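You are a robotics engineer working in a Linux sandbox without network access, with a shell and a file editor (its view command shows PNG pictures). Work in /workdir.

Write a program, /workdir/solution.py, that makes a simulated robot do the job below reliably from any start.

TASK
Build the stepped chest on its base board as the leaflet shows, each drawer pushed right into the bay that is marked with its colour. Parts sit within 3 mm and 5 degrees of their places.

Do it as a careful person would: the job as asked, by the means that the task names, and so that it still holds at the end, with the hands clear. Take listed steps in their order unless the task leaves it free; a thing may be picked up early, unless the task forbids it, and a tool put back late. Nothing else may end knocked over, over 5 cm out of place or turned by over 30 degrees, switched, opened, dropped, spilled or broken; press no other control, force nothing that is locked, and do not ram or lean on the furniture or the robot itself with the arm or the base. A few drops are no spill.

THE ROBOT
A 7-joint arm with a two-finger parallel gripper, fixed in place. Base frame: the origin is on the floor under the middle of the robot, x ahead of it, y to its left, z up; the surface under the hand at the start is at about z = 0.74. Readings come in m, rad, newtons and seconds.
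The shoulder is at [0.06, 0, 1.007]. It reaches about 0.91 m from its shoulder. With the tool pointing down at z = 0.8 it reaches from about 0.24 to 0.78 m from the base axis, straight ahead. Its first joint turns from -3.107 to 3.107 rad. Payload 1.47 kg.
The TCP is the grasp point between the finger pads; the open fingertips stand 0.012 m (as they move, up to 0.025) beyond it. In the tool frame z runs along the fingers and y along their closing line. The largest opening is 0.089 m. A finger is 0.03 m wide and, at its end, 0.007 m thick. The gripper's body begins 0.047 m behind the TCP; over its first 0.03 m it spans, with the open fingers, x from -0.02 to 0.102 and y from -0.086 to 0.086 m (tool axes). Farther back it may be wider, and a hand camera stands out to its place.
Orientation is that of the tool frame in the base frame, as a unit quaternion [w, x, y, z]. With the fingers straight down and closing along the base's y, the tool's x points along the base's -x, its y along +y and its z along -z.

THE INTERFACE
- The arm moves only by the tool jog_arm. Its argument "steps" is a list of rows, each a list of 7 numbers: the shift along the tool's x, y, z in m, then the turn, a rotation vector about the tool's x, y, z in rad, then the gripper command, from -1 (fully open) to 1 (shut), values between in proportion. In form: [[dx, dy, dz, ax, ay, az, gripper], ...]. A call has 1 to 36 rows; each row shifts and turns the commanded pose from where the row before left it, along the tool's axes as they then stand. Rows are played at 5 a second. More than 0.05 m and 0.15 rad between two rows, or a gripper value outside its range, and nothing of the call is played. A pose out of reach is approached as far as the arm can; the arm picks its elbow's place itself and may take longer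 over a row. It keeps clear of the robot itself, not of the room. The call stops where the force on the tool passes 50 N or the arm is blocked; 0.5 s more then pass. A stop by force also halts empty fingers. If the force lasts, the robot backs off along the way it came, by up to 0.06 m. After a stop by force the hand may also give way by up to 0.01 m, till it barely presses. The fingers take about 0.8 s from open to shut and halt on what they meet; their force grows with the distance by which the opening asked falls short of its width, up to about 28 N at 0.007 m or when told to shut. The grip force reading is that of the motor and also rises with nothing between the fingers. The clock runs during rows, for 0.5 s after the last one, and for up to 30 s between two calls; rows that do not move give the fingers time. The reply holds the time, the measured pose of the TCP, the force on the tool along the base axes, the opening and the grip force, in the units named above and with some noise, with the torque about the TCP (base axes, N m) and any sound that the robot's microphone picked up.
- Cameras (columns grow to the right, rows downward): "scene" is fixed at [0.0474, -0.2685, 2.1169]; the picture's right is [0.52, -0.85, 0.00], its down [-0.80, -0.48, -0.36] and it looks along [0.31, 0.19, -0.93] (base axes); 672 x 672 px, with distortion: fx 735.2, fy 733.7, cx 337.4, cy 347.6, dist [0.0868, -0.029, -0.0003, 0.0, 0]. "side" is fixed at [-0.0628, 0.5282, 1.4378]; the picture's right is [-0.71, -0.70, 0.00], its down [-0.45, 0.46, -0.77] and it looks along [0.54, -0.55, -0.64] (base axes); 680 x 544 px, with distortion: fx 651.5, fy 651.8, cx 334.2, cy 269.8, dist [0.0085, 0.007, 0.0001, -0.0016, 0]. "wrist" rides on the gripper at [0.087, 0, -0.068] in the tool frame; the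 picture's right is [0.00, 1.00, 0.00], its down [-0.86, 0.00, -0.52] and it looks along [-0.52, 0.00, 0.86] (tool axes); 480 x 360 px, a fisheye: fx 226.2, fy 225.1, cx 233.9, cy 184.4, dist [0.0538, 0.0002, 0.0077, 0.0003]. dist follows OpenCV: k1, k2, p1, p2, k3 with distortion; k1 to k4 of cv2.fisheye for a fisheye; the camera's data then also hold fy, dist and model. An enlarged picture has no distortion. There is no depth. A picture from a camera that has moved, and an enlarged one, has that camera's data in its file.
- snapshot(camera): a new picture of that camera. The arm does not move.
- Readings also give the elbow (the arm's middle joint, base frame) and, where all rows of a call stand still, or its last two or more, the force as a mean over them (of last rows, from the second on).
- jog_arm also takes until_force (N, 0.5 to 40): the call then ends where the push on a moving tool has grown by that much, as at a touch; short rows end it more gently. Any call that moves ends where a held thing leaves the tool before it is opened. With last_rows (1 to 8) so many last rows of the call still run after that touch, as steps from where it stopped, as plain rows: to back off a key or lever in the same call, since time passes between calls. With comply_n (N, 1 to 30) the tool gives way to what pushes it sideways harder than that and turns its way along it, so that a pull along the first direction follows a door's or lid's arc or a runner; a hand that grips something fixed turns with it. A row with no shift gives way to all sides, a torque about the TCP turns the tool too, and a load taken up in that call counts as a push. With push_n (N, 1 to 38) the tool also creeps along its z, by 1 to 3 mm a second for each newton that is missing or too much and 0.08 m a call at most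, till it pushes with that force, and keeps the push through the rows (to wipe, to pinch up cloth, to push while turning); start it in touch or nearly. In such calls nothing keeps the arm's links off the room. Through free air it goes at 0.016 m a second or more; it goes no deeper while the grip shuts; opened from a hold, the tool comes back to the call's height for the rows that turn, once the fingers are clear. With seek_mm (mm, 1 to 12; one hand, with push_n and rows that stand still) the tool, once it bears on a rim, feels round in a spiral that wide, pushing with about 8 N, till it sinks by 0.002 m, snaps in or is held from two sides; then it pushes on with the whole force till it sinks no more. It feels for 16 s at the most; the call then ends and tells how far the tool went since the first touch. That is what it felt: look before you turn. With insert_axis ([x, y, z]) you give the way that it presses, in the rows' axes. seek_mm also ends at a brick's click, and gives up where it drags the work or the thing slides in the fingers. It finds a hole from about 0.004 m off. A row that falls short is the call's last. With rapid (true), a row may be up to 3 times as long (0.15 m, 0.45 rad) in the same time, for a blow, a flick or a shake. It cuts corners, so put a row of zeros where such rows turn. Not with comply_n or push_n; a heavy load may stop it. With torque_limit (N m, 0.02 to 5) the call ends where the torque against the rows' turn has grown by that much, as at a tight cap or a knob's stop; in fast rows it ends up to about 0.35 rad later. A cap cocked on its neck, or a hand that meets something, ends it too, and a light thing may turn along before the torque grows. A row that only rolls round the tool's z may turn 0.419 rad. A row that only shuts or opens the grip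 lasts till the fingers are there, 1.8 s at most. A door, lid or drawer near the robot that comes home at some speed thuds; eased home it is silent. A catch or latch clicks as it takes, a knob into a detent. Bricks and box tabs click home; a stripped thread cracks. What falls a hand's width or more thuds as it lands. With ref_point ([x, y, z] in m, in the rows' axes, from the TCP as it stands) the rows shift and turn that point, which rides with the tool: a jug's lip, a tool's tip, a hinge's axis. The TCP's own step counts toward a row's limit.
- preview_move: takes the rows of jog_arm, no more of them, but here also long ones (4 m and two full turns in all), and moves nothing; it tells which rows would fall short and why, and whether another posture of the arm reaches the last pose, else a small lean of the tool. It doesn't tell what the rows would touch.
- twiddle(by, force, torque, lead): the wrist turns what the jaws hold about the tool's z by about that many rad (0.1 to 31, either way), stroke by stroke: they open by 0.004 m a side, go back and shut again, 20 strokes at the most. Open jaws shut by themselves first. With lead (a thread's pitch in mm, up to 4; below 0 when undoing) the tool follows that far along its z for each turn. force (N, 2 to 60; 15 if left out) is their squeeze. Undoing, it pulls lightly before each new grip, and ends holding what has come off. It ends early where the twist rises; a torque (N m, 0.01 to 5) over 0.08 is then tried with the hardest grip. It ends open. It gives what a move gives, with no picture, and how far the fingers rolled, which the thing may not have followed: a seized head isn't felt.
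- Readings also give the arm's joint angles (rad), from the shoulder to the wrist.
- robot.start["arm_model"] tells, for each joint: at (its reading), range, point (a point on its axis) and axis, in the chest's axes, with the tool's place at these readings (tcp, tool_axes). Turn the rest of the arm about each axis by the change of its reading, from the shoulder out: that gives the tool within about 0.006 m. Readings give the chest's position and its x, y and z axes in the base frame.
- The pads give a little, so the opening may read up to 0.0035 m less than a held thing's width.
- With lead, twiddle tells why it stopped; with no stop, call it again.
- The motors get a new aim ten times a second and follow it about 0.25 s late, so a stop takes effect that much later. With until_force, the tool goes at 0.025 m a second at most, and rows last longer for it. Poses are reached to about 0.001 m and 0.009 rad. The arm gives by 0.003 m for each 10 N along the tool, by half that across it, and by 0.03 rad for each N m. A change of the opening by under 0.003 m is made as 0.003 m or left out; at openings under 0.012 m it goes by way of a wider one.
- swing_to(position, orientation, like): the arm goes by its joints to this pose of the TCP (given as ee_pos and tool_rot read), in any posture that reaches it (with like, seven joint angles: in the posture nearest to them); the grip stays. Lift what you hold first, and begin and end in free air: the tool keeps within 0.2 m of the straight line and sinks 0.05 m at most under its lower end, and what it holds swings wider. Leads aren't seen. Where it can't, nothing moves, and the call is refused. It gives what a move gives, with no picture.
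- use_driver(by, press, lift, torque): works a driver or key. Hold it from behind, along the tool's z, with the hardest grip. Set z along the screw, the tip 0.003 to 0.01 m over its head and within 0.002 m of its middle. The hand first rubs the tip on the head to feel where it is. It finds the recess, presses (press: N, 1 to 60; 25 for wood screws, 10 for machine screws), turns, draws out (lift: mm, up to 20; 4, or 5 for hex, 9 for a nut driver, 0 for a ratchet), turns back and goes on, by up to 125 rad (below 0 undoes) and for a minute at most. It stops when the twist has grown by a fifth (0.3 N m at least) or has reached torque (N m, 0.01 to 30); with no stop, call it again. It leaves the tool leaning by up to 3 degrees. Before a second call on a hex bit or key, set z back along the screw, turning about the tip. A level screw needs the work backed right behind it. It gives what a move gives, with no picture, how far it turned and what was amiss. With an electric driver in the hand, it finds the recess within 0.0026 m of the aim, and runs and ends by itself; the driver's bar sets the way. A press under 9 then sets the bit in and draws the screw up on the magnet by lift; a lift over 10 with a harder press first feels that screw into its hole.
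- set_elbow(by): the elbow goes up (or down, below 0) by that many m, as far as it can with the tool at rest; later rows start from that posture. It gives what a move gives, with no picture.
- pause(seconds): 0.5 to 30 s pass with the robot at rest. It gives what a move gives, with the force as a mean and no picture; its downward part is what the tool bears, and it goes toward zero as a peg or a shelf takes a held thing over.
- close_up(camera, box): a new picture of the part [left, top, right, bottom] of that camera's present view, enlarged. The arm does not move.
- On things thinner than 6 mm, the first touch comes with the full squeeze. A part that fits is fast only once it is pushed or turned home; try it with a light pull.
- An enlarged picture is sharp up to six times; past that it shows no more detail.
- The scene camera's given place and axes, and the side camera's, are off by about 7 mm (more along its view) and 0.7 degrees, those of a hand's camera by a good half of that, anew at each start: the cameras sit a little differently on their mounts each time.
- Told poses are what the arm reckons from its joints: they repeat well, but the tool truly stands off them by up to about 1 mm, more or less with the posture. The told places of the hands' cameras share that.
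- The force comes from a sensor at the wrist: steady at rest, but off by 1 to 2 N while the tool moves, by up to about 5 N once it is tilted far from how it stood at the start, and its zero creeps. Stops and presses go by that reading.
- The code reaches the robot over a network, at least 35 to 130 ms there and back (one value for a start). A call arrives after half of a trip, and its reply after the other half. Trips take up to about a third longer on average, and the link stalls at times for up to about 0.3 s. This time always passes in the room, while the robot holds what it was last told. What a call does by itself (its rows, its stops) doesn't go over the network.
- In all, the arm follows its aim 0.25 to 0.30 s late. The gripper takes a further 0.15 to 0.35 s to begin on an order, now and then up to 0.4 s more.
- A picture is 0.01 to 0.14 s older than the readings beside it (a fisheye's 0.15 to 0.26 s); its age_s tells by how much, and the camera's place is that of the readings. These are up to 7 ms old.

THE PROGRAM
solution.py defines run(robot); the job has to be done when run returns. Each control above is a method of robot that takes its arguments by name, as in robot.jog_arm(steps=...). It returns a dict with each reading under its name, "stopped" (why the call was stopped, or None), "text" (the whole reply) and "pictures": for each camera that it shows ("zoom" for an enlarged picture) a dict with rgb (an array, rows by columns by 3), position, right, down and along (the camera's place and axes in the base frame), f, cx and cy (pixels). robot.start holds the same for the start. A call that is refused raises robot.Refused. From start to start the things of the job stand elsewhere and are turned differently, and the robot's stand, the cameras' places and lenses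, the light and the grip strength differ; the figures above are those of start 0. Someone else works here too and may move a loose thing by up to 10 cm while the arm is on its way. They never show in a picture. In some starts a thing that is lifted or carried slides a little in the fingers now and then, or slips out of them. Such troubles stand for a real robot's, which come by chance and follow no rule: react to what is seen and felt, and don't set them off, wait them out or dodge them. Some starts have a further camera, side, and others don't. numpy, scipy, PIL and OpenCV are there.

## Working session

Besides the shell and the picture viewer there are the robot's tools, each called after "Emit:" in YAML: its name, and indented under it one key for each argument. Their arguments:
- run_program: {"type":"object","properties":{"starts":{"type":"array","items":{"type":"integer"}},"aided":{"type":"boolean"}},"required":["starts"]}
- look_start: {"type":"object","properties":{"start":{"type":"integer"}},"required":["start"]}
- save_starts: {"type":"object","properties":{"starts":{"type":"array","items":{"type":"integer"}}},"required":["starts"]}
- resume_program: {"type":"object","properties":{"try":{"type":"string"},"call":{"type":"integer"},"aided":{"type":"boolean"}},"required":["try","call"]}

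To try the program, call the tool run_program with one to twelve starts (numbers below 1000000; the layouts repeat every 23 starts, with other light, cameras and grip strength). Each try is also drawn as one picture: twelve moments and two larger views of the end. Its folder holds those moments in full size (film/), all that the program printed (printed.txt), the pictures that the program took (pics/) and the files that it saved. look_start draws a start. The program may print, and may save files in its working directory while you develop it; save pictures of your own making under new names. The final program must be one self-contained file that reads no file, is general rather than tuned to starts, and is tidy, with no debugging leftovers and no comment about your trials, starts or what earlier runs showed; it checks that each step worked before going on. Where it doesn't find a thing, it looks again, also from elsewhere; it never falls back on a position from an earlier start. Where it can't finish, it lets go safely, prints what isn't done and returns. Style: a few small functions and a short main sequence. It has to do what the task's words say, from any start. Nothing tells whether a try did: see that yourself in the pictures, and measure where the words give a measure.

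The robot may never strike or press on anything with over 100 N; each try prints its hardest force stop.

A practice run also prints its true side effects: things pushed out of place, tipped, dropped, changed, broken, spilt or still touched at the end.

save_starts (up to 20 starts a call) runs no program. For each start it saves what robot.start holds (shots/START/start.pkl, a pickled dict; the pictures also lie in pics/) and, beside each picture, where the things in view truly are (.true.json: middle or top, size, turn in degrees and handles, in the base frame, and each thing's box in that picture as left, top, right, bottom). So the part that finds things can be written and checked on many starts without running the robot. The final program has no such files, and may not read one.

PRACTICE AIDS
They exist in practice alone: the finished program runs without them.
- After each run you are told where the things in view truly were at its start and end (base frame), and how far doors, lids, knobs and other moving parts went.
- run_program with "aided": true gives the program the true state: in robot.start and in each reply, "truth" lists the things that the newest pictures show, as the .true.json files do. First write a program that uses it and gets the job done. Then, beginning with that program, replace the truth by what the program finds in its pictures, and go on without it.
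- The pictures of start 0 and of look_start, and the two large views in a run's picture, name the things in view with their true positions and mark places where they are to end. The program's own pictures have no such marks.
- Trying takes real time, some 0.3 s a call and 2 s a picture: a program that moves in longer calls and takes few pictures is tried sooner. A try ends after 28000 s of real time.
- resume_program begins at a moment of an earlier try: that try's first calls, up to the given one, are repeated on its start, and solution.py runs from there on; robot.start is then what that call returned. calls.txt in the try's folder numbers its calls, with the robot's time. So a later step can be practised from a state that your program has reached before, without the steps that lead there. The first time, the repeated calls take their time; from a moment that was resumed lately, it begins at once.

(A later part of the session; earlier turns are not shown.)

View /workdir/m0.png

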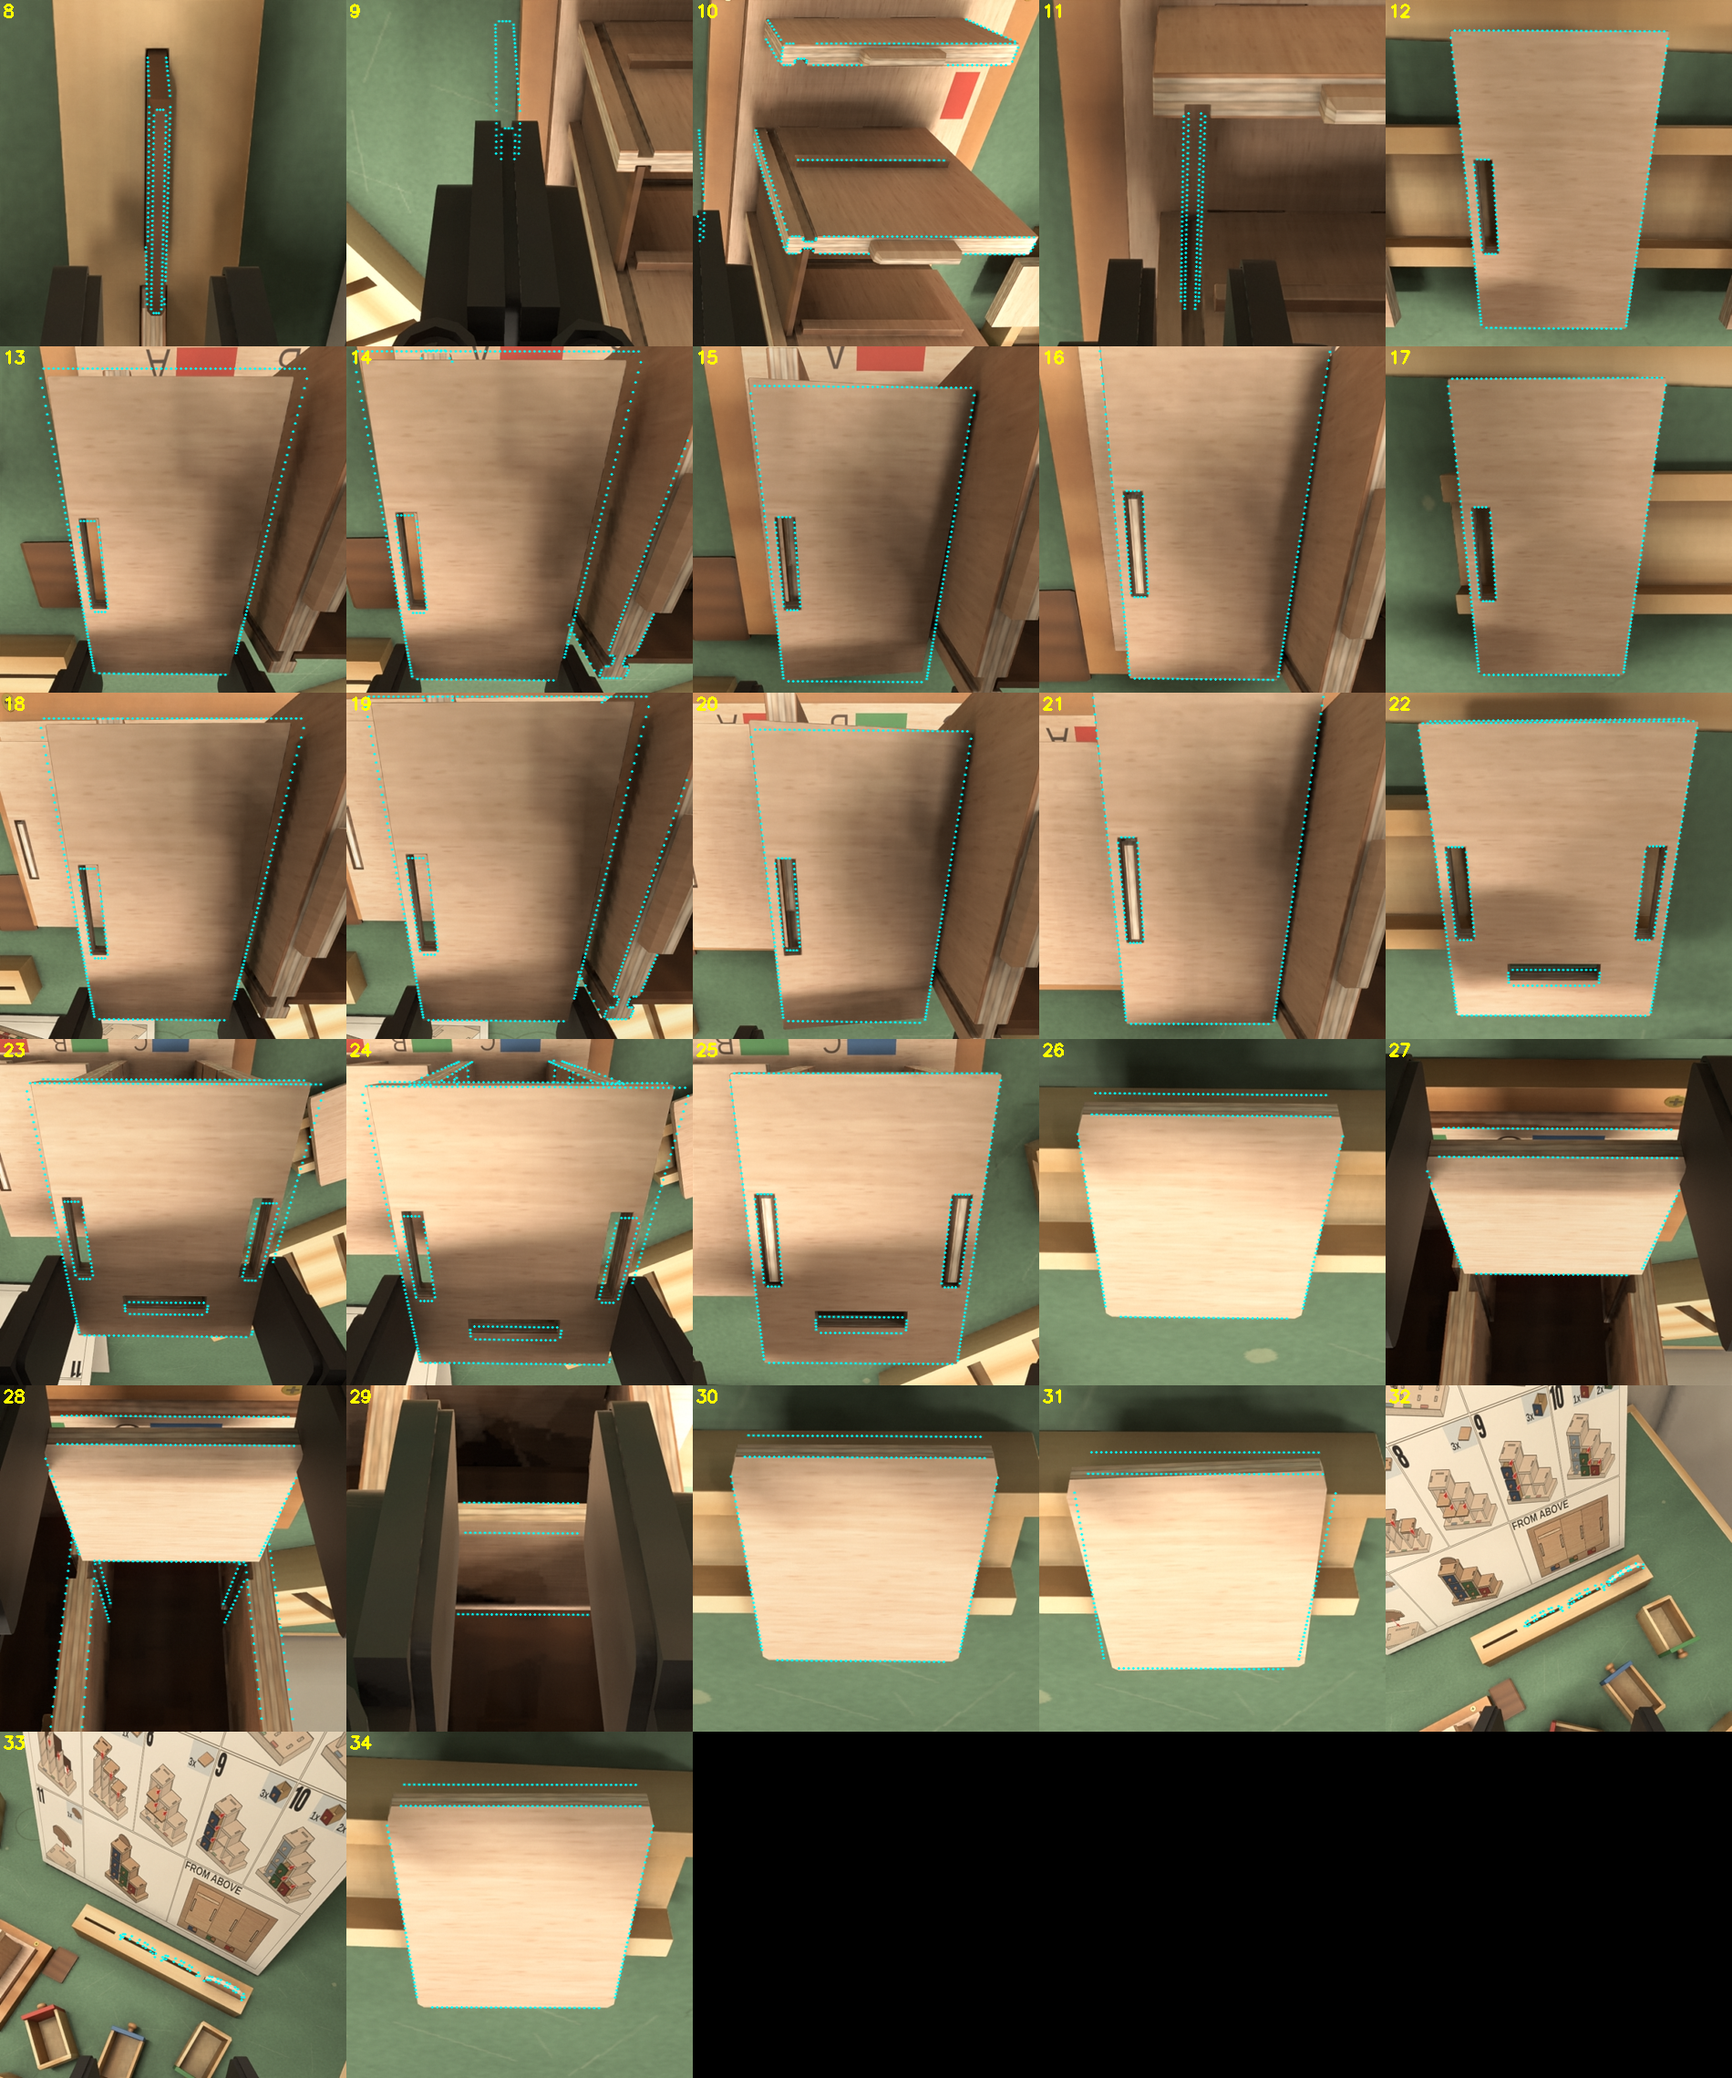

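```bash
cd /workdir && ls && wc -l core.py vision.py skills.py && cat core.py
```

```text
__pycache__
core.py
dev.py
dev_main.py
devrun.py
fixedcam.py
g_base.py
g_rest.py
g_up.py
geo0.pkl
lg.py
m0.png
m1.png
meas.py
mont.py
p_base.pkl
p_up.pkl
pics
runs
shots
show.py
skills.py
solution.py
start0
t2.py
t3.py
t4.py
t5.py
t6.py
t7.py
t8.py
t_surv.py
vision.py
  276 core.py
  301 vision.py
  306 skills.py
  883 total
"""Builds the stepped chest with the hand camera: find, grip, measure in the hand, fit, check."""
import cv2
import numpy as np
from scipy.optimize import least_squares
from scipy.spatial.transform import Rotation

MM = 1e-3


class Trouble(Exception):
    """A step did not work."""


# ---------------------------------------------------------------- poses

def pose(position=(0, 0, 0), rotation=np.eye(3)):
    T = np.eye(4)
    T[:3, :3], T[:3, 3] = rotation, position
    return T


def shift(x=0, y=0, z=0):
    """A translation in millimetres."""
    return pose(np.array([x, y, z]) * MM)


def turn(x=0, y=0, z=0):
    """A rotation by a rotation vector in radians."""
    return pose(rotation=Rotation.from_rotvec([x, y, z]).as_matrix())


def step_pose(step):
    return pose(step[:3]) @ turn(*step[3:6])


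def step_between(A, B):
    """Shift and rotation vector that lead from A to B, in A's axes."""
    D = inv(A) @ B
    return np.r_[D[:3, 3], Rotation.from_matrix(D[:3, :3]).as_rotvec()]


def inv(T):
    return pose(-T[:3, :3].T @ T[:3, 3], T[:3, :3].T)


def apply(T, points):
    return np.asarray(points) @ T[:3, :3].T + T[:3, 3]


def heading(T):
    return np.arctan2(T[1, 0], T[0, 0])


def hand(camera_side, lean=0.0):
    """Fingers down, the camera towards that azimuth, the wrist leaning towards the camera."""
    return turn(z=camera_side) @ turn(y=lean) @ turn(x=np.pi)


def tip_length(opening):
    """How far (mm) the fingertips stand beyond the TCP at this opening (mm)."""
    return np.sqrt(55 ** 2 - (opening / 2 - 8.94) ** 2) - 30


def finger_blocks(opening):
    """The fingers, their links and the gripper's body, in the tool frame."""
    tip, half = tip_length(opening), opening / 2
    blocks = [(-23, 23, -52, 52, -150, -46)]
    for side in (-1, 1):
        blocks += [(-16.5, 16.5, *sorted([side * (half - 0.7), side * (half + 8)]), tip - 43, tip + 1),
                   (-9, 9, *sorted([side * half, side * (half + 13)]), tip - 43, tip - 7),
                   (-15, 15, *sorted([side * half, side * (half + 42)]), -70, tip - 43)]
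    return np.array(blocks).reshape(-1, 3, 2) * MM


def box_corners(bounds):
    return np.array(np.meshgrid(*bounds)).reshape(3, -1).T


# ---------------------------------------------------------------- the arm

class Arm:
    """Motion in base-frame poses on top of the robot's relative rows."""
    FULL = 88.8

    def __init__(self, robot):
        self.robot = robot
        self.model = robot.start["arm_model"]
        self.grip = -1.0
        self.dice = np.random.default_rng(0)
        self.read(robot.start, moved_freely=False)

    def read(self, reply, moved_freely=True):
        self.reply = reply
        w, x, y, z = reply["tool_rot"]
        self.pose = pose(reply["ee_pos"], Rotation.from_quat([x, y, z, w]).as_matrix())
        self.opening = reply["grip_width"] / MM
        if moved_freely:
            lag = step_between(self.pose, self.aim)
            moved_freely = np.linalg.norm(lag[:3]) < 1.5 * MM and np.linalg.norm(lag[3:]) < 0.015
        if not moved_freely:
            self.aim = self.pose

    def forward(self, joints):
        m, T = self.model, np.eye(4)
        turns = Rotation.from_rotvec(np.array(m["axis"]) * (joints - m["at"])[:, None]).as_matrix()
        for R, point in zip(turns, np.array(m["point"])):
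            T = T @ pose(point - R @ point, R)
        return pose(self.reply["chest position"]) @ T @ pose(m["tcp"], np.array(m["tool_axes"]).T)

    def posture(self, T):
        """Joint angles for T that keep clear of the joints' ends, or None if out of reach."""
        def cost(q):
            miss = step_between(self.forward(q), T)
            ends = np.maximum(0, [abs(q[6]) - 2.4, q[3] - 2.65, 0.7 - q[3], abs(q[1]) - 1.3])
            return np.r_[miss[:3] * 300, miss[3:] * 100, 2 * ends, 0.1 * q[2], 0.1 * q[4]]
        azimuth = np.arctan2(T[1, 3], T[0, 3] - 0.06)
        roll = (azimuth - heading(T) + np.pi) % (2 * np.pi) - np.pi
        low, high = np.array(self.model["range"]).T
        best = None
        for side in {np.sign(roll) or 1, 1, -1} if abs(roll) > 2.3 else (0,):
            wrist = 2.4 * side if side else roll
            seed = [azimuth - 0.7 * side, 0.2, 0.7 * side, 1.8, 0, 1.2, wrist]
            fit = least_squares(cost, seed, bounds=(low, high), max_nfev=40, ftol=1e-3)
            if best is None or fit.cost < best.cost:
                best = fit
        reached = np.linalg.norm(best.fun[:6]) < 0.3 and best.x[3] > 0.62
        return best.x if reached else None

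    def reaches(self, *poses):
        return all(self.posture(T) is not None for T in poses)

    def rows(self, targets, speed):
        """Rows along straight lines through the targets, speed mm to a row at most."""
        rows, at = [], self.aim
        for target in targets:
            start, step = at, step_between(at, target)
            count = int(max(np.linalg.norm(step[:3]) / MM / speed, np.linalg.norm(step[3:]) / 0.12)) + 1
            for k in range(1, count + 1):
                following = start @ step_pose(step * k / count)
                rows.append([*map(float, step_between(at, following)), self.grip])
                at = following
        return rows

    def move(self, *targets, speed=30, rest=1, **options):
        """Goes through the targets; returns why it stopped early, or None."""
        rows = self.rows(targets, speed) + [[0] * 6 + [self.grip]] * rest
        for first in range(0, len(rows), 36):
            for row in rows[first:first + 36]:
                self.aim = self.aim @ step_pose(row)
            reply = self.robot.jog_arm(steps=rows[first:first + 36], **options)
            self.read(reply, moved_freely=not reply["stopped"])
            if reply["stopped"]:
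                return reply["stopped"]
        return None

    def go(self, *targets, **options):
        """A move through free air that has to arrive."""
        stopped = self.move(*targets, **options)
        miss = step_between(self.pose, targets[-1])
        if stopped or np.linalg.norm(miss[:3]) > 4 * MM or np.linalg.norm(miss[3:]) > 0.04:
            raise Trouble(f"the arm did not arrive ({stopped or 'out of reach'})")

    def overhead(self, T):
        """The pose above T, clear of the bench and well within reach."""
        spoke = T[:2, 3] - [0.06, 0]
        spoke *= min(1, 0.55 / np.linalg.norm(spoke))
        return pose([0.06 + spoke[0], spoke[1], max(T[2, 3], 1.09)], T[:3, :3])

    def travel(self, T):
        """Up, across the bench by the joints, and down to T."""
        like, above = self.posture(T), self.overhead(T)
        if like is None:
            raise Trouble("a place is out of reach")
        if self.pose[2, 3] < 1.08:
            self.go(self.overhead(self.pose), rest=0)
        x, y, z, w = Rotation.from_matrix(above[:3, :3]).as_quat()
        reply = self.robot.swing_to(position=above[:3, 3].tolist(), orientation=[w, x, y, z], like=like.tolist())
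        self.read(reply, moved_freely=False)
        self.go(T, rest=2)

    def settle(self, T, point, axis):
        """Brings a point of the tool to its place under T, finely so across the axis.
        The arm moves in small steps, so a slight turn about the point gives it other places to reach."""
        self.go(T, speed=15, rest=2)
        for attempt in range(14):
            miss, twist = apply(T, point) - apply(self.pose, point), step_between(self.pose, T)[3:]
            slack = 1 + attempt / 10
            if np.linalg.norm(twist) < 0.008 * slack:
                if np.linalg.norm(np.cross(miss, axis)) < 0.35 * MM * slack:
                    return
                twist = (twist + self.dice.uniform(-0.004, 0.004, 3)) * (attempt % 3 == 2)
            self.go(pose(miss) @ self.aim @ pose(point) @ turn(*twist) @ pose(-point), rest=2)

    def glide(self, offset, **options):
        """A straight move by this base-frame offset (mm)."""
        return self.move(shift(*offset) @ self.aim, **options)

    def set_opening(self, opening, wait=True):
        self.grip = float(np.clip(1 - 2 * opening / self.FULL, -1, 1))
        if wait:
            self.move(rest=4)


# ---------------------------------------------------------------- the hand camera

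def camera_pose(picture):
    return pose(picture["position"], np.array([picture["right"], picture["down"], picture["along"]]).T)


class View:
    """An enlarged picture with the tool's pose at that moment."""

    def __init__(self, picture, eye):
        self.rgb, self.eye, self.opening = picture["rgb"], eye, eye.arm.opening
        self.f, self.centre = picture["f"], np.array([picture["cx"], picture["cy"]])
        self.told = camera_pose(picture)
        self.smooth = cv2.GaussianBlur(np.sqrt(self.rgb.astype(np.float32)), (0, 0), 0.7)

    @property
    def camera(self):
        return self.told @ self.eye.error

    @property
    def tool(self):
        return self.told @ inv(self.eye.mount)

    def pixels(self, points, camera=None):
        local = apply(inv(self.camera if camera is None else camera), points)
        return local[..., :2] / np.maximum(local[..., 2:], 1e-3) * self.f + self.centre

    def fingers(self):
        return self.tool, finger_blocks(self.opening)

    def clear(self):
        """1 where the fingers do not fill the picture."""
        mask = np.ones(self.rgb.shape[:2], np.float32)
        for block in finger_blocks(self.opening):
            corners = self.pixels(apply(self.tool, box_corners(block)))
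            cv2.fillConvexPoly(mask, cv2.convexHull(np.clip(corners, -5000, 5000).astype(np.int32)), 0)
        return mask

    def inside(self, pixels, margin=4):
        return ((pixels > margin) & (pixels < np.array(self.rgb.shape[1::-1]) - 1 - margin)).all(-1)


def sample(image, pixels):
    flat = pixels.reshape(len(pixels), -1, 2).astype(np.float32)
    values = cv2.remap(image, flat, None, cv2.INTER_LINEAR, borderMode=cv2.BORDER_REPLICATE)
    return values.reshape(pixels.shape[:-1] + image.shape[2:])


class Eye:
    """The hand camera, with the error of its told place once that is measured."""

    def __init__(self, arm):
        self.arm, self.lens = arm, arm.robot.start["pictures"]["wrist"]
        self.mount = inv(arm.pose) @ camera_pose(self.lens)
        self.error = np.eye(4)

    def look(self, points, margin=6):
        """An enlarged picture of these base-frame points."""
        local = apply(inv(self.arm.pose @ self.mount @ self.error), points)
        radius = np.hypot(local[:, 0], local[:, 1]) + 1e-9
        angle = np.arctan2(radius, local[:, 2])
        angle *= 1 + sum(k * angle ** (2 * n + 2) for n, k in enumerate(self.lens["dist"]))
        pixels = local[:, :2] * (angle / radius)[:, None] * self.lens["f"] + [self.lens["cx"], self.lens["cy"]]
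        size = np.array(self.lens["rgb"].shape[1::-1])
        low = np.clip(pixels.min(0) - margin, [40, 0], size - [80, 40])
        high = np.clip(pixels.max(0) + margin, low + 40, size - [40, 0])
        reply = self.arm.robot.close_up(camera="wrist", box=[*map(float, low), *map(float, high)])
        return View(reply["pictures"]["zoom"], self)

    def viewpoint(self, point, distance, orientation, angle=0.0):
        """The tool pose from which the point lies that far off, at that angle from the fingers' direction."""
        sight = np.array([-np.sin(angle), 0, np.cos(angle)]) * distance
        return pose(point) @ orientation @ pose(-sight - self.mount[:3, 3])
```

```bash
cd /workdir && cat vision.py
```

```text
from core import *


# ---------------------------------------------------------------- shapes (mm; x right, y to the back, z up)

def ring(x0, x1, y0, y1, z):
    corners = [(x0, y0, z), (x1, y0, z), (x1, y1, z), (x0, y1, z)]
    return [(corners[k], corners[(k + 1) % 4]) for k in range(4)]


def posts(xs, ys, z0, z1):
    return [((x, y, z0), (x, y, z1)) for x in xs for y in ys]


def along_y(xs, y0, y1, zs):
    return [((x, y0, z), (x, y1, z)) for x in xs for z in zs]


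def along_x(x0, x1, ys, zs):
    return [((x0, y, z), (x1, y, z)) for y in ys for z in zs]


class Shape:
    """Edges to fit, blocks that hide and obstruct, and the light and dark patches seen from above."""

    def __init__(self, edges, blocks, plan=(), plan_z=0, rest=0, half_turn=False):
        self.edges = np.array(edges, float).reshape(-1, 2, 3) * MM
        self.blocks = np.array(blocks, float).reshape(-1, 3, 2) * MM
        self.plan, self.plan_z, self.rest, self.half_turn = plan, plan_z, rest, half_turn
        self.size = self.blocks[..., 1].max(0) / MM
        self.corners = box_corners(np.c_[self.blocks[..., 0].min(0), self.blocks[..., 1].max(0)])


COLUMNS = (-85.5, -28.5, 28.5, 85.5)
BAYS = (-57, 0, 57)
FLOORS = (0, 44.3, 88.3)
ROOFS = (126, 82, 38)
BASE_HEIGHT = 18
MARKS = [(x - 18.9, x + 6.9, -62, -50.1) for x in BAYS]


def base_board():
    holes = [(x - 4.8, x + 4.8, y - 10.3, y + 10.3) for x in COLUMNS for y in (-22, 22)]
    outline = (-107.9, 107.9, -65.9, 53.9)
    edges = [edge for box in holes + MARKS + [outline] for edge in ring(*box, 0)]
    return Shape(edges, [(*outline, -BASE_HEIGHT, 0)], [(*outline, 1)] + [(*box, -1) for box in holes + MARKS],
                 rest=BASE_HEIGHT)


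def upright(height, sides, ledge):
    """sides: for each face with a panel groove (-1 left, 1 right) the heights of its shelf grooves."""
    edges = along_y((-4.3, 4.3), -45, 34, [height]) + along_x(-4.2, 4.2, (-45, 45), [height])
    edges += along_y((-4.3, 4.3), 40, 45, [height]) + posts((-4.3, 4.3), (-45, 45), 0, height)
    edges += along_x(-4.5, 4.5, [-45], [0])
    for side, grooves in sides.items():
        edges += along_y([1.7 * side], 35, 39.6, [height]) + along_x(1.7 * side, 4.2 * side, (35, 39.6), [height])
        edges += along_y([4.5 * side], -45, 34, [z + rise for z in grooves for rise in (0, 6.6)])
    edges += along_y([8.5], -35, 34, [height - 44]) * ledge
    blocks = [(-4.4, 4.4, -45, 45, 0, height), (-2.7, 2.7, -15, 15, height, height + 7.5)]
    blocks += [(4.5, 8.5, -35, 34, height - 50, height - 44)] * ledge
    return Shape(edges, blocks, [(-4.3, 4.3, -45, 45, 1)], height, rest=18.3, half_turn=True)


def back_panel(height, rest):
    edges = ring(-25.5, 25.5, -1.15, 1.15, height) + posts((-26.3, 26.3), (-2, 2), 2, height - 2)
    edges += along_y((-26.3, 26.3), -2, 2, [2]) + along_x(-26.3, 26.3, (-2, 2), [height - 2])
    blocks = [(-26.3, 26.3, -2, 2, 2, height - 2), (-25.9, 25.9, -1.5, 1.5, height - 3, height)]
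    return Shape(edges, blocks, rest=rest, half_turn=True)


def crest_strip():
    outline = [(-30, 0), (-30, 12.5), (-19.5, 19.5), (-6.5, 22.5), (6.5, 22.5), (19.5, 19.5), (30, 12.5), (30, 0)]
    edges = [((a[0], y, a[1]), (b[0], y, b[1])) for a, b in zip(outline, outline[1:]) for y in (-2.8, 2.8)]
    edges += along_y((-30, 30), -3, 3, [12.5])
    return Shape(edges, [(-30, 30, -3, 3, 0, 12.5), (-19.5, 19.5, -3, 3, 0, 19.5), (-6.5, 6.5, -3, 3, 0, 22.5)],
                 rest=22.5, half_turn=True)


def top_board(half, slots):
    outline = (-half, half, -46.9, 46.9)
    edges = [edge for box in [outline] + slots for edge in ring(*box, 8)] + ring(*outline, 0)
    return Shape(edges, [(*outline, 0, 8)], [(*outline, 1)] + [(*box, -1) for box in slots], 8, rest=20.3)


def shelf_board():
    edges = along_y((-26.4, 26.4), -35.5, 35.5, (6, 0)) + along_x(-24, 24, (-39.2, 39.2), (6, 0))
    outline = (-26.4, 26.4, -39.2, 39.2)
    return Shape(edges, [(*outline, 0, 6)], [(*outline, 1)], 6, rest=20.4, half_turn=True)


def drawer_box():
    edges = ring(-23.2, 23.2, 0, 6, 37) + along_y((-23.2, 23.2, -19.3, 19.3), 7, 72, [32])
    edges += along_x(-19, 19, [73], [32]) + along_x(-20, 20, [77.5], [31]) + posts((-23.2, 23.2), [0], 0, 37)
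    edges += along_y((-23.2, 23.2), 7, 72, [0]) + along_x(-23.2, 23.2, [0], [0])
    blocks = [(-23.2, 23.2, 0, 6, 0, 37), (-23.2, 23.2, 6, 77.5, 0, 31), (-6.5, 6.5, -14, 0, 12, 25)]
    return Shape(edges, blocks, [(-23.2, 23.2, 6, 77.5, 1), (-19.3, 19.3, 6, 73, -1)], 32)


def rack_block(half_length, half_depth, height):
    outline = (-half_length, half_length, -half_depth, half_depth)
    edges = ring(*outline, height) + ring(*outline, 0)
    return Shape(edges, [(*outline, 0, height)], [(*outline, 1)], height, half_turn=True)


BASE = base_board()
UPRIGHTS = {"tall end upright": upright(126, {1: (38, 82)}, False),
            "tall inner upright": upright(126, {-1: (38, 82), 1: (38,)}, True),
            "medium upright": upright(82, {-1: (38,), 1: ()}, True), "short upright": upright(38, {-1: ()}, False)}
PANELS = {"tall back panel": back_panel(125.5, 3.7), "medium back panel": back_panel(81.5, 5.7),
          "short back panel": back_panel(37.5, 15.7)}
CREST = crest_strip()
NARROW_TOP = top_board(28.9, [(20, 25.9, -15.5, 15.5)])
WIDE_TOP = top_board(34.4, [(25.5, 31.4, -15.4, 15.4), (-31.4, -25.5, -15.4, 15.4), (-15.3, 15.3, 27, 33.6)])
SHELF = shelf_board()
DRAWER = drawer_box()
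UPRIGHT_RACK = rack_block(100, 54, 24)
PANEL_RACK = rack_block(143, 21, 28)


def joined(parts):
    """One shape of several (shape, offset in mm)."""
    return Shape(np.concatenate([shape.edges / MM + at for shape, at in parts]),
                 np.concatenate([shape.blocks / MM + np.array(at)[:, None] for shape, at in parts]))


# ---------------------------------------------------------------- finding and fitting

def search(views, shape, floor, centre, extent, count=1, grain=1.5 * MM):
    """The best places, as (score, pose), where the shape's plan shows within extent of centre."""
    height = floor + (shape.rest + shape.plan_z) * MM
    corner = np.asarray(centre[:2]) - extent
    size = tuple(int(n) for n in 2 * np.asarray(extent) * np.ones(2) / grain)
    to_base = np.array([[grain, 0, corner[0]], [0, grain, corner[1]], [0, 0, height], [0, 0, 1]])
    field, weight = np.zeros(size[::-1] + (2,), np.float32), np.zeros(size[::-1], np.float32)
    for view in views:
        lens = np.array([[view.f, 0, view.centre[0]], [0, view.f, view.centre[1]], [0, 0, 1]])
        warp = lens @ inv(view.camera)[:3] @ to_base
        flat, seen = (cv2.warpPerspective(image, warp, size, flags=cv2.INTER_LINEAR | cv2.WARP_INVERSE_MAP)
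                      for image in (view.smooth[..., 0].copy(), view.clear()))
        seen = cv2.erode((seen > 0.99).astype(np.float32), np.ones((7, 7), np.uint8))
        slope = np.dstack(np.gradient(cv2.GaussianBlur(flat, (0, 0), 0.8)))[..., ::-1]
        field += slope * (seen / np.sqrt((slope ** 2).sum(-1) + 0.3 ** 2))[..., None]
        weight += seen
    field /= np.maximum(weight, 1)[..., None]
    light = -(np.gradient(field[..., 0], axis=1) + np.gradient(field[..., 1], axis=0))
    reach = int(np.linalg.norm(shape.corners[:, :2], axis=1).max() / grain) + 3
    grid = np.dstack(np.meshgrid(*[np.arange(-reach, reach + 1) * grain / MM] * 2))
    rim = sum(2 * (x1 - x0 + y1 - y0) for x0, x1, y0, y1, _ in shape.plan) * MM / grain
    best, yaws = np.zeros_like(light), np.zeros_like(light)
    for yaw in np.arange(-np.pi, 0 if shape.half_turn else np.pi, 2.0 / reach):
        x, y = np.moveaxis(grid @ turn(z=yaw)[:2, :2], -1, 0)
        mask = sum(sign * np.clip(np.minimum(x - x0, x1 - x) * MM / grain + 0.5, 0, 1)
                   * np.clip(np.minimum(y - y0, y1 - y) * MM / grain + 0.5, 0, 1) for x0, x1, y0, y1, sign in shape.plan)
        score = cv2.filter2D(light, -1, mask.astype(np.float32) / rim, borderType=cv2.BORDER_CONSTANT)
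        yaws[score > best] = yaw
        best = np.maximum(best, score)
    found = []
    for _ in range(count):
        row, column = np.unravel_index(best.argmax(), best.shape)
        place = [*(corner + np.array([column, row]) * grain), floor + shape.rest * MM]
        found.append((float(best[row, column]), pose(place) @ turn(z=yaws[row, column])))
        cv2.circle(best, (int(column), int(row)), int(20 * MM / grain), 0, -1)
    return found


def hidden(points, camera, blockers):
    """Which base-frame points lie behind one of the (pose, blocks) as seen from the camera's place."""
    behind = np.zeros(len(points), bool)
    for T, blocks in blockers:
        start = apply(inv(T), points)[:, None]
        ray = apply(inv(T), camera) - start + 1e-9
        ray /= np.linalg.norm(ray, axis=-1, keepdims=True)
        low, high = (blocks[..., 0] + 0.45 * MM - start) / ray, (blocks[..., 1] - 0.45 * MM - start) / ray
        enter, leave = np.minimum(low, high).max(-1), np.maximum(low, high).min(-1)
        behind |= ((leave > enter) & (leave > 0)).any(1)
    return behind


def edge_points(view, shape, T, blockers):
    """Points along the shape's visible edges, with their pixels, the edges' directions and their edges' point counts."""
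    ends = view.pixels(apply(T, shape.edges))
    lengths = np.linalg.norm(ends[:, 1] - ends[:, 0], axis=1)
    counts = np.clip(lengths // 7 + (lengths > 5), 0, 60).astype(int)
    edge = np.repeat(np.arange(len(counts)), counts)
    share = np.concatenate([(np.arange(n) + 1) / (n + 1) for n in counts])[:, None]
    points = shape.edges[edge, 0] * (1 - share) + shape.edges[edge, 1] * share
    placed = apply(T, points)
    pixels = view.pixels(placed)
    run = view.pixels(placed + (shape.edges[edge, 1] - shape.edges[edge, 0]) @ T[:3, :3].T * 0.01) - pixels
    run /= np.linalg.norm(run, axis=1, keepdims=True) + 1e-9
    keep = view.inside(pixels) & ~hidden(placed, view.camera[:3, 3], [(T, shape.blocks), view.fingers(), *blockers])
    points, pixels, run, edge = points[keep], pixels[keep], run[keep], edge[keep]
    gap = pixels[:, None] - pixels
    across = abs(gap[..., 0] * run[:, 1] - gap[..., 1] * run[:, 0])
    crowded = (across < 3) & ((gap ** 2).sum(-1) < 64) & (abs(run @ run.T) > 0.9) & (edge[:, None] > edge)
    keep = ~crowded.any(1)
    return points[keep], pixels[keep], run[keep], np.bincount(edge[keep], minlength=1)[edge[keep]]


def nearest_edge(view, pixels, run, reach):
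    """Offset (px) to the clearest edge across each pixel, and that edge's strength."""
    normal = run[:, ::-1] * [-1, 1]
    across = np.arange(-np.ceil(reach.max()) - 1, np.ceil(reach.max()) + 1.1, 0.5)
    spots = (pixels[:, None, None] + normal[:, None, None] * across[:, None, None]
             + run[:, None, None] * np.arange(-3, 4)[:, None])
    profile = sample(view.smooth, spots).mean(2)
    slope = np.linalg.norm(profile[:, 2:] - profile[:, :-2], axis=-1)
    before, here, after, across = slope[:, :-2], slope[:, 1:-1], slope[:, 2:], across[2:-2]
    peaks = here * (here > before) * (here >= after) * (abs(across) <= reach[:, None])
    pick = np.arange(len(pixels)), (peaks * np.exp(-0.5 * (across / reach[:, None]) ** 2)).argmax(1)
    bend = np.minimum(before - 2 * here + after, -1e-6)[pick]
    return across[pick[1]] + np.clip(0.25 * (before - after)[pick] / bend, -0.5, 0.5), peaks[pick], normal


def refine(views, shape, T, spread, reaches=(3, 2, 1.2, 0.7, 0.5, 0.5), blockers=(), pivot=(0, 0, 0)):
    """Fits the shape's edges to the pictures. spread: how far (mm, mrad) the pose may be off, about the pivot.
    Returns the pose and the share of its visible edges that the pictures bear out."""
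    start, step, support = T @ pose(pivot), np.zeros(6), 0.0
    for reach in reaches:
        slopes, misses, strengths, counts = [], [], [], []
        for view in views:
            points, pixels, run, count = edge_points(view, shape, T, blockers)
            if len(points):
                to_camera = inv(view.camera) @ T
                scale = view.f / apply(to_camera, points)[:, 2] * MM
                offset, strength, normal = nearest_edge(view, pixels, run, np.maximum(reach * scale, 1.5))
                push = np.c_[normal, -(normal * (pixels - view.centre)).sum(1) / view.f] @ to_camera[:3, :3]
                slopes.append(np.c_[push, np.cross(points - pivot, push)])
                misses.append(offset / scale)
                strengths.append(strength)
                counts.append(count)
        if sum(map(len, misses)) < 12:
            return T, 0.0
        J, miss, strength, count = map(np.concatenate, (slopes, misses, strengths, counts))
        change, stiffness = np.zeros(6), np.diag(1 / np.square(spread))
        worth = 1 / (0.25 ** 2 + count * 0.15 ** 2)
        for width in np.array([1, 0.5, 0.3, 0.3, 0.3]) * reach:
            left = miss - J @ change
            weight = worth * np.minimum(strength / 0.5, 1) ** 2 / (1 + (left / width) ** 2) ** 2
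            change = np.linalg.solve((J.T * weight) @ J + stiffness, (J.T * weight) @ miss - stiffness @ step)
        step += change
        T = start @ step_pose(step * MM) @ inv(pose(pivot))
        support = float(np.average((strength > 0.15) & (abs(miss - J @ change) < 0.7 * reach), weights=worth))
    return T, support


FREE = (20, 20, 20, 50, 50, 100)
FLAT = (10, 10, 0.1, 0.5, 0.5, 100)


def find_base(arm, eye):
    """A first pose of the base board from high above, with the picture."""
    for y in (0, 0.25, -0.25):
        arm.travel(eye.viewpoint([0.52, y, 0.74], 0.47, hand(0, -0.42), 0.42))
        view = eye.look([[x, y + side, 0.74] for x in (0.3, 0.75) for side in (-0.27, 0, 0.27)], 0)
        T = search([view], BASE, 0.74, (0.52, y), 0.3)[0][1]
        T, support = refine([view], BASE, T, FREE, (6, 4, 3, 2, 1.2, 1.2))
        if support > 0.7:
            return T, view
    raise Trouble("the base board was not found")


def calibrate(arm, eye):
    """Measures the camera's mounting error from several sides of the base board; returns the board's pose."""
    base, view = find_base(arm, eye)
    sights = [(view, view.pixels(apply(base, BASE.edges[:, 0])))]
    stands = [(-1.6, 0.2, 0.35, -110), (-1.6, -0.5, 0.6, 110), (0, -0.5, 0.45, -130), (0, -0.5, 0.45, 130),
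              (0, 0.2, 0.3, 0), (1.6, -0.5, 0.6, -110), (1.6, 0.2, 0.35, 110)]
    for side, lean, angle, aside in stands:
        level = hand(heading(base) + np.pi / 2 + side, lean)
        arm.go(eye.viewpoint(base[:3, 3], 0.28, level, angle) @ shift(y=aside), rest=2)
        view = eye.look(apply(base, BASE.corners), 18)
        T = search([view], BASE, base[2, 3] - BASE_HEIGHT * MM, base[:2, 3], 0.16, grain=2 * MM)[0][1]
        T, support = refine([view], BASE, T, FREE, (6, 4, 3, 2, 1.2, 0.7, 0.5, 0.5))
        if support > 0.7:
            sights.append((view, view.pixels(apply(T, BASE.edges[:, 0]))))
    if len(sights) < 5:
        raise Trouble("the base board could not be measured")

    def level_base(x):
        return pose(base[:3, 3] + x[6:9] * MM) @ turn(z=heading(base) + x[9] * MM)

    def misses(x):
        points = apply(level_base(x), BASE.edges[:, 0])
        return np.concatenate([(view.pixels(points, view.told @ step_pose(x[:6] * MM)) - seen).ravel() * 270 / view.f
                               for view, seen in sights])
    x = least_squares(misses, np.zeros(10), loss="soft_l1", f_scale=0.3).x
    eye.error = step_pose(x[:6] * MM)
    return level_base(x)


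def survey(arm, eye, base, offset=0.0):
    """Pictures of the whole bench from three places high above it."""
    views, floor = [], base[2, 3] - BASE_HEIGHT * MM
    sides = np.array([0.32, 0, -0.32]) * (1 if arm.pose[1, 3] > base[1, 3] else -1)
    for y in base[1, 3] + sides + offset:
        x = base[0, 3] - 0.04
        arm.travel(eye.viewpoint([x, y, floor], 0.47, hand(0, -0.42), 0.42))
        for near, far in ((-0.2, 0.2), (0.08, 0.52)):
            views.append(eye.look([[x + a, y + b, floor] for a in (near, far) for b in (-0.25, 0, 0.25)], 0))
    return views
```

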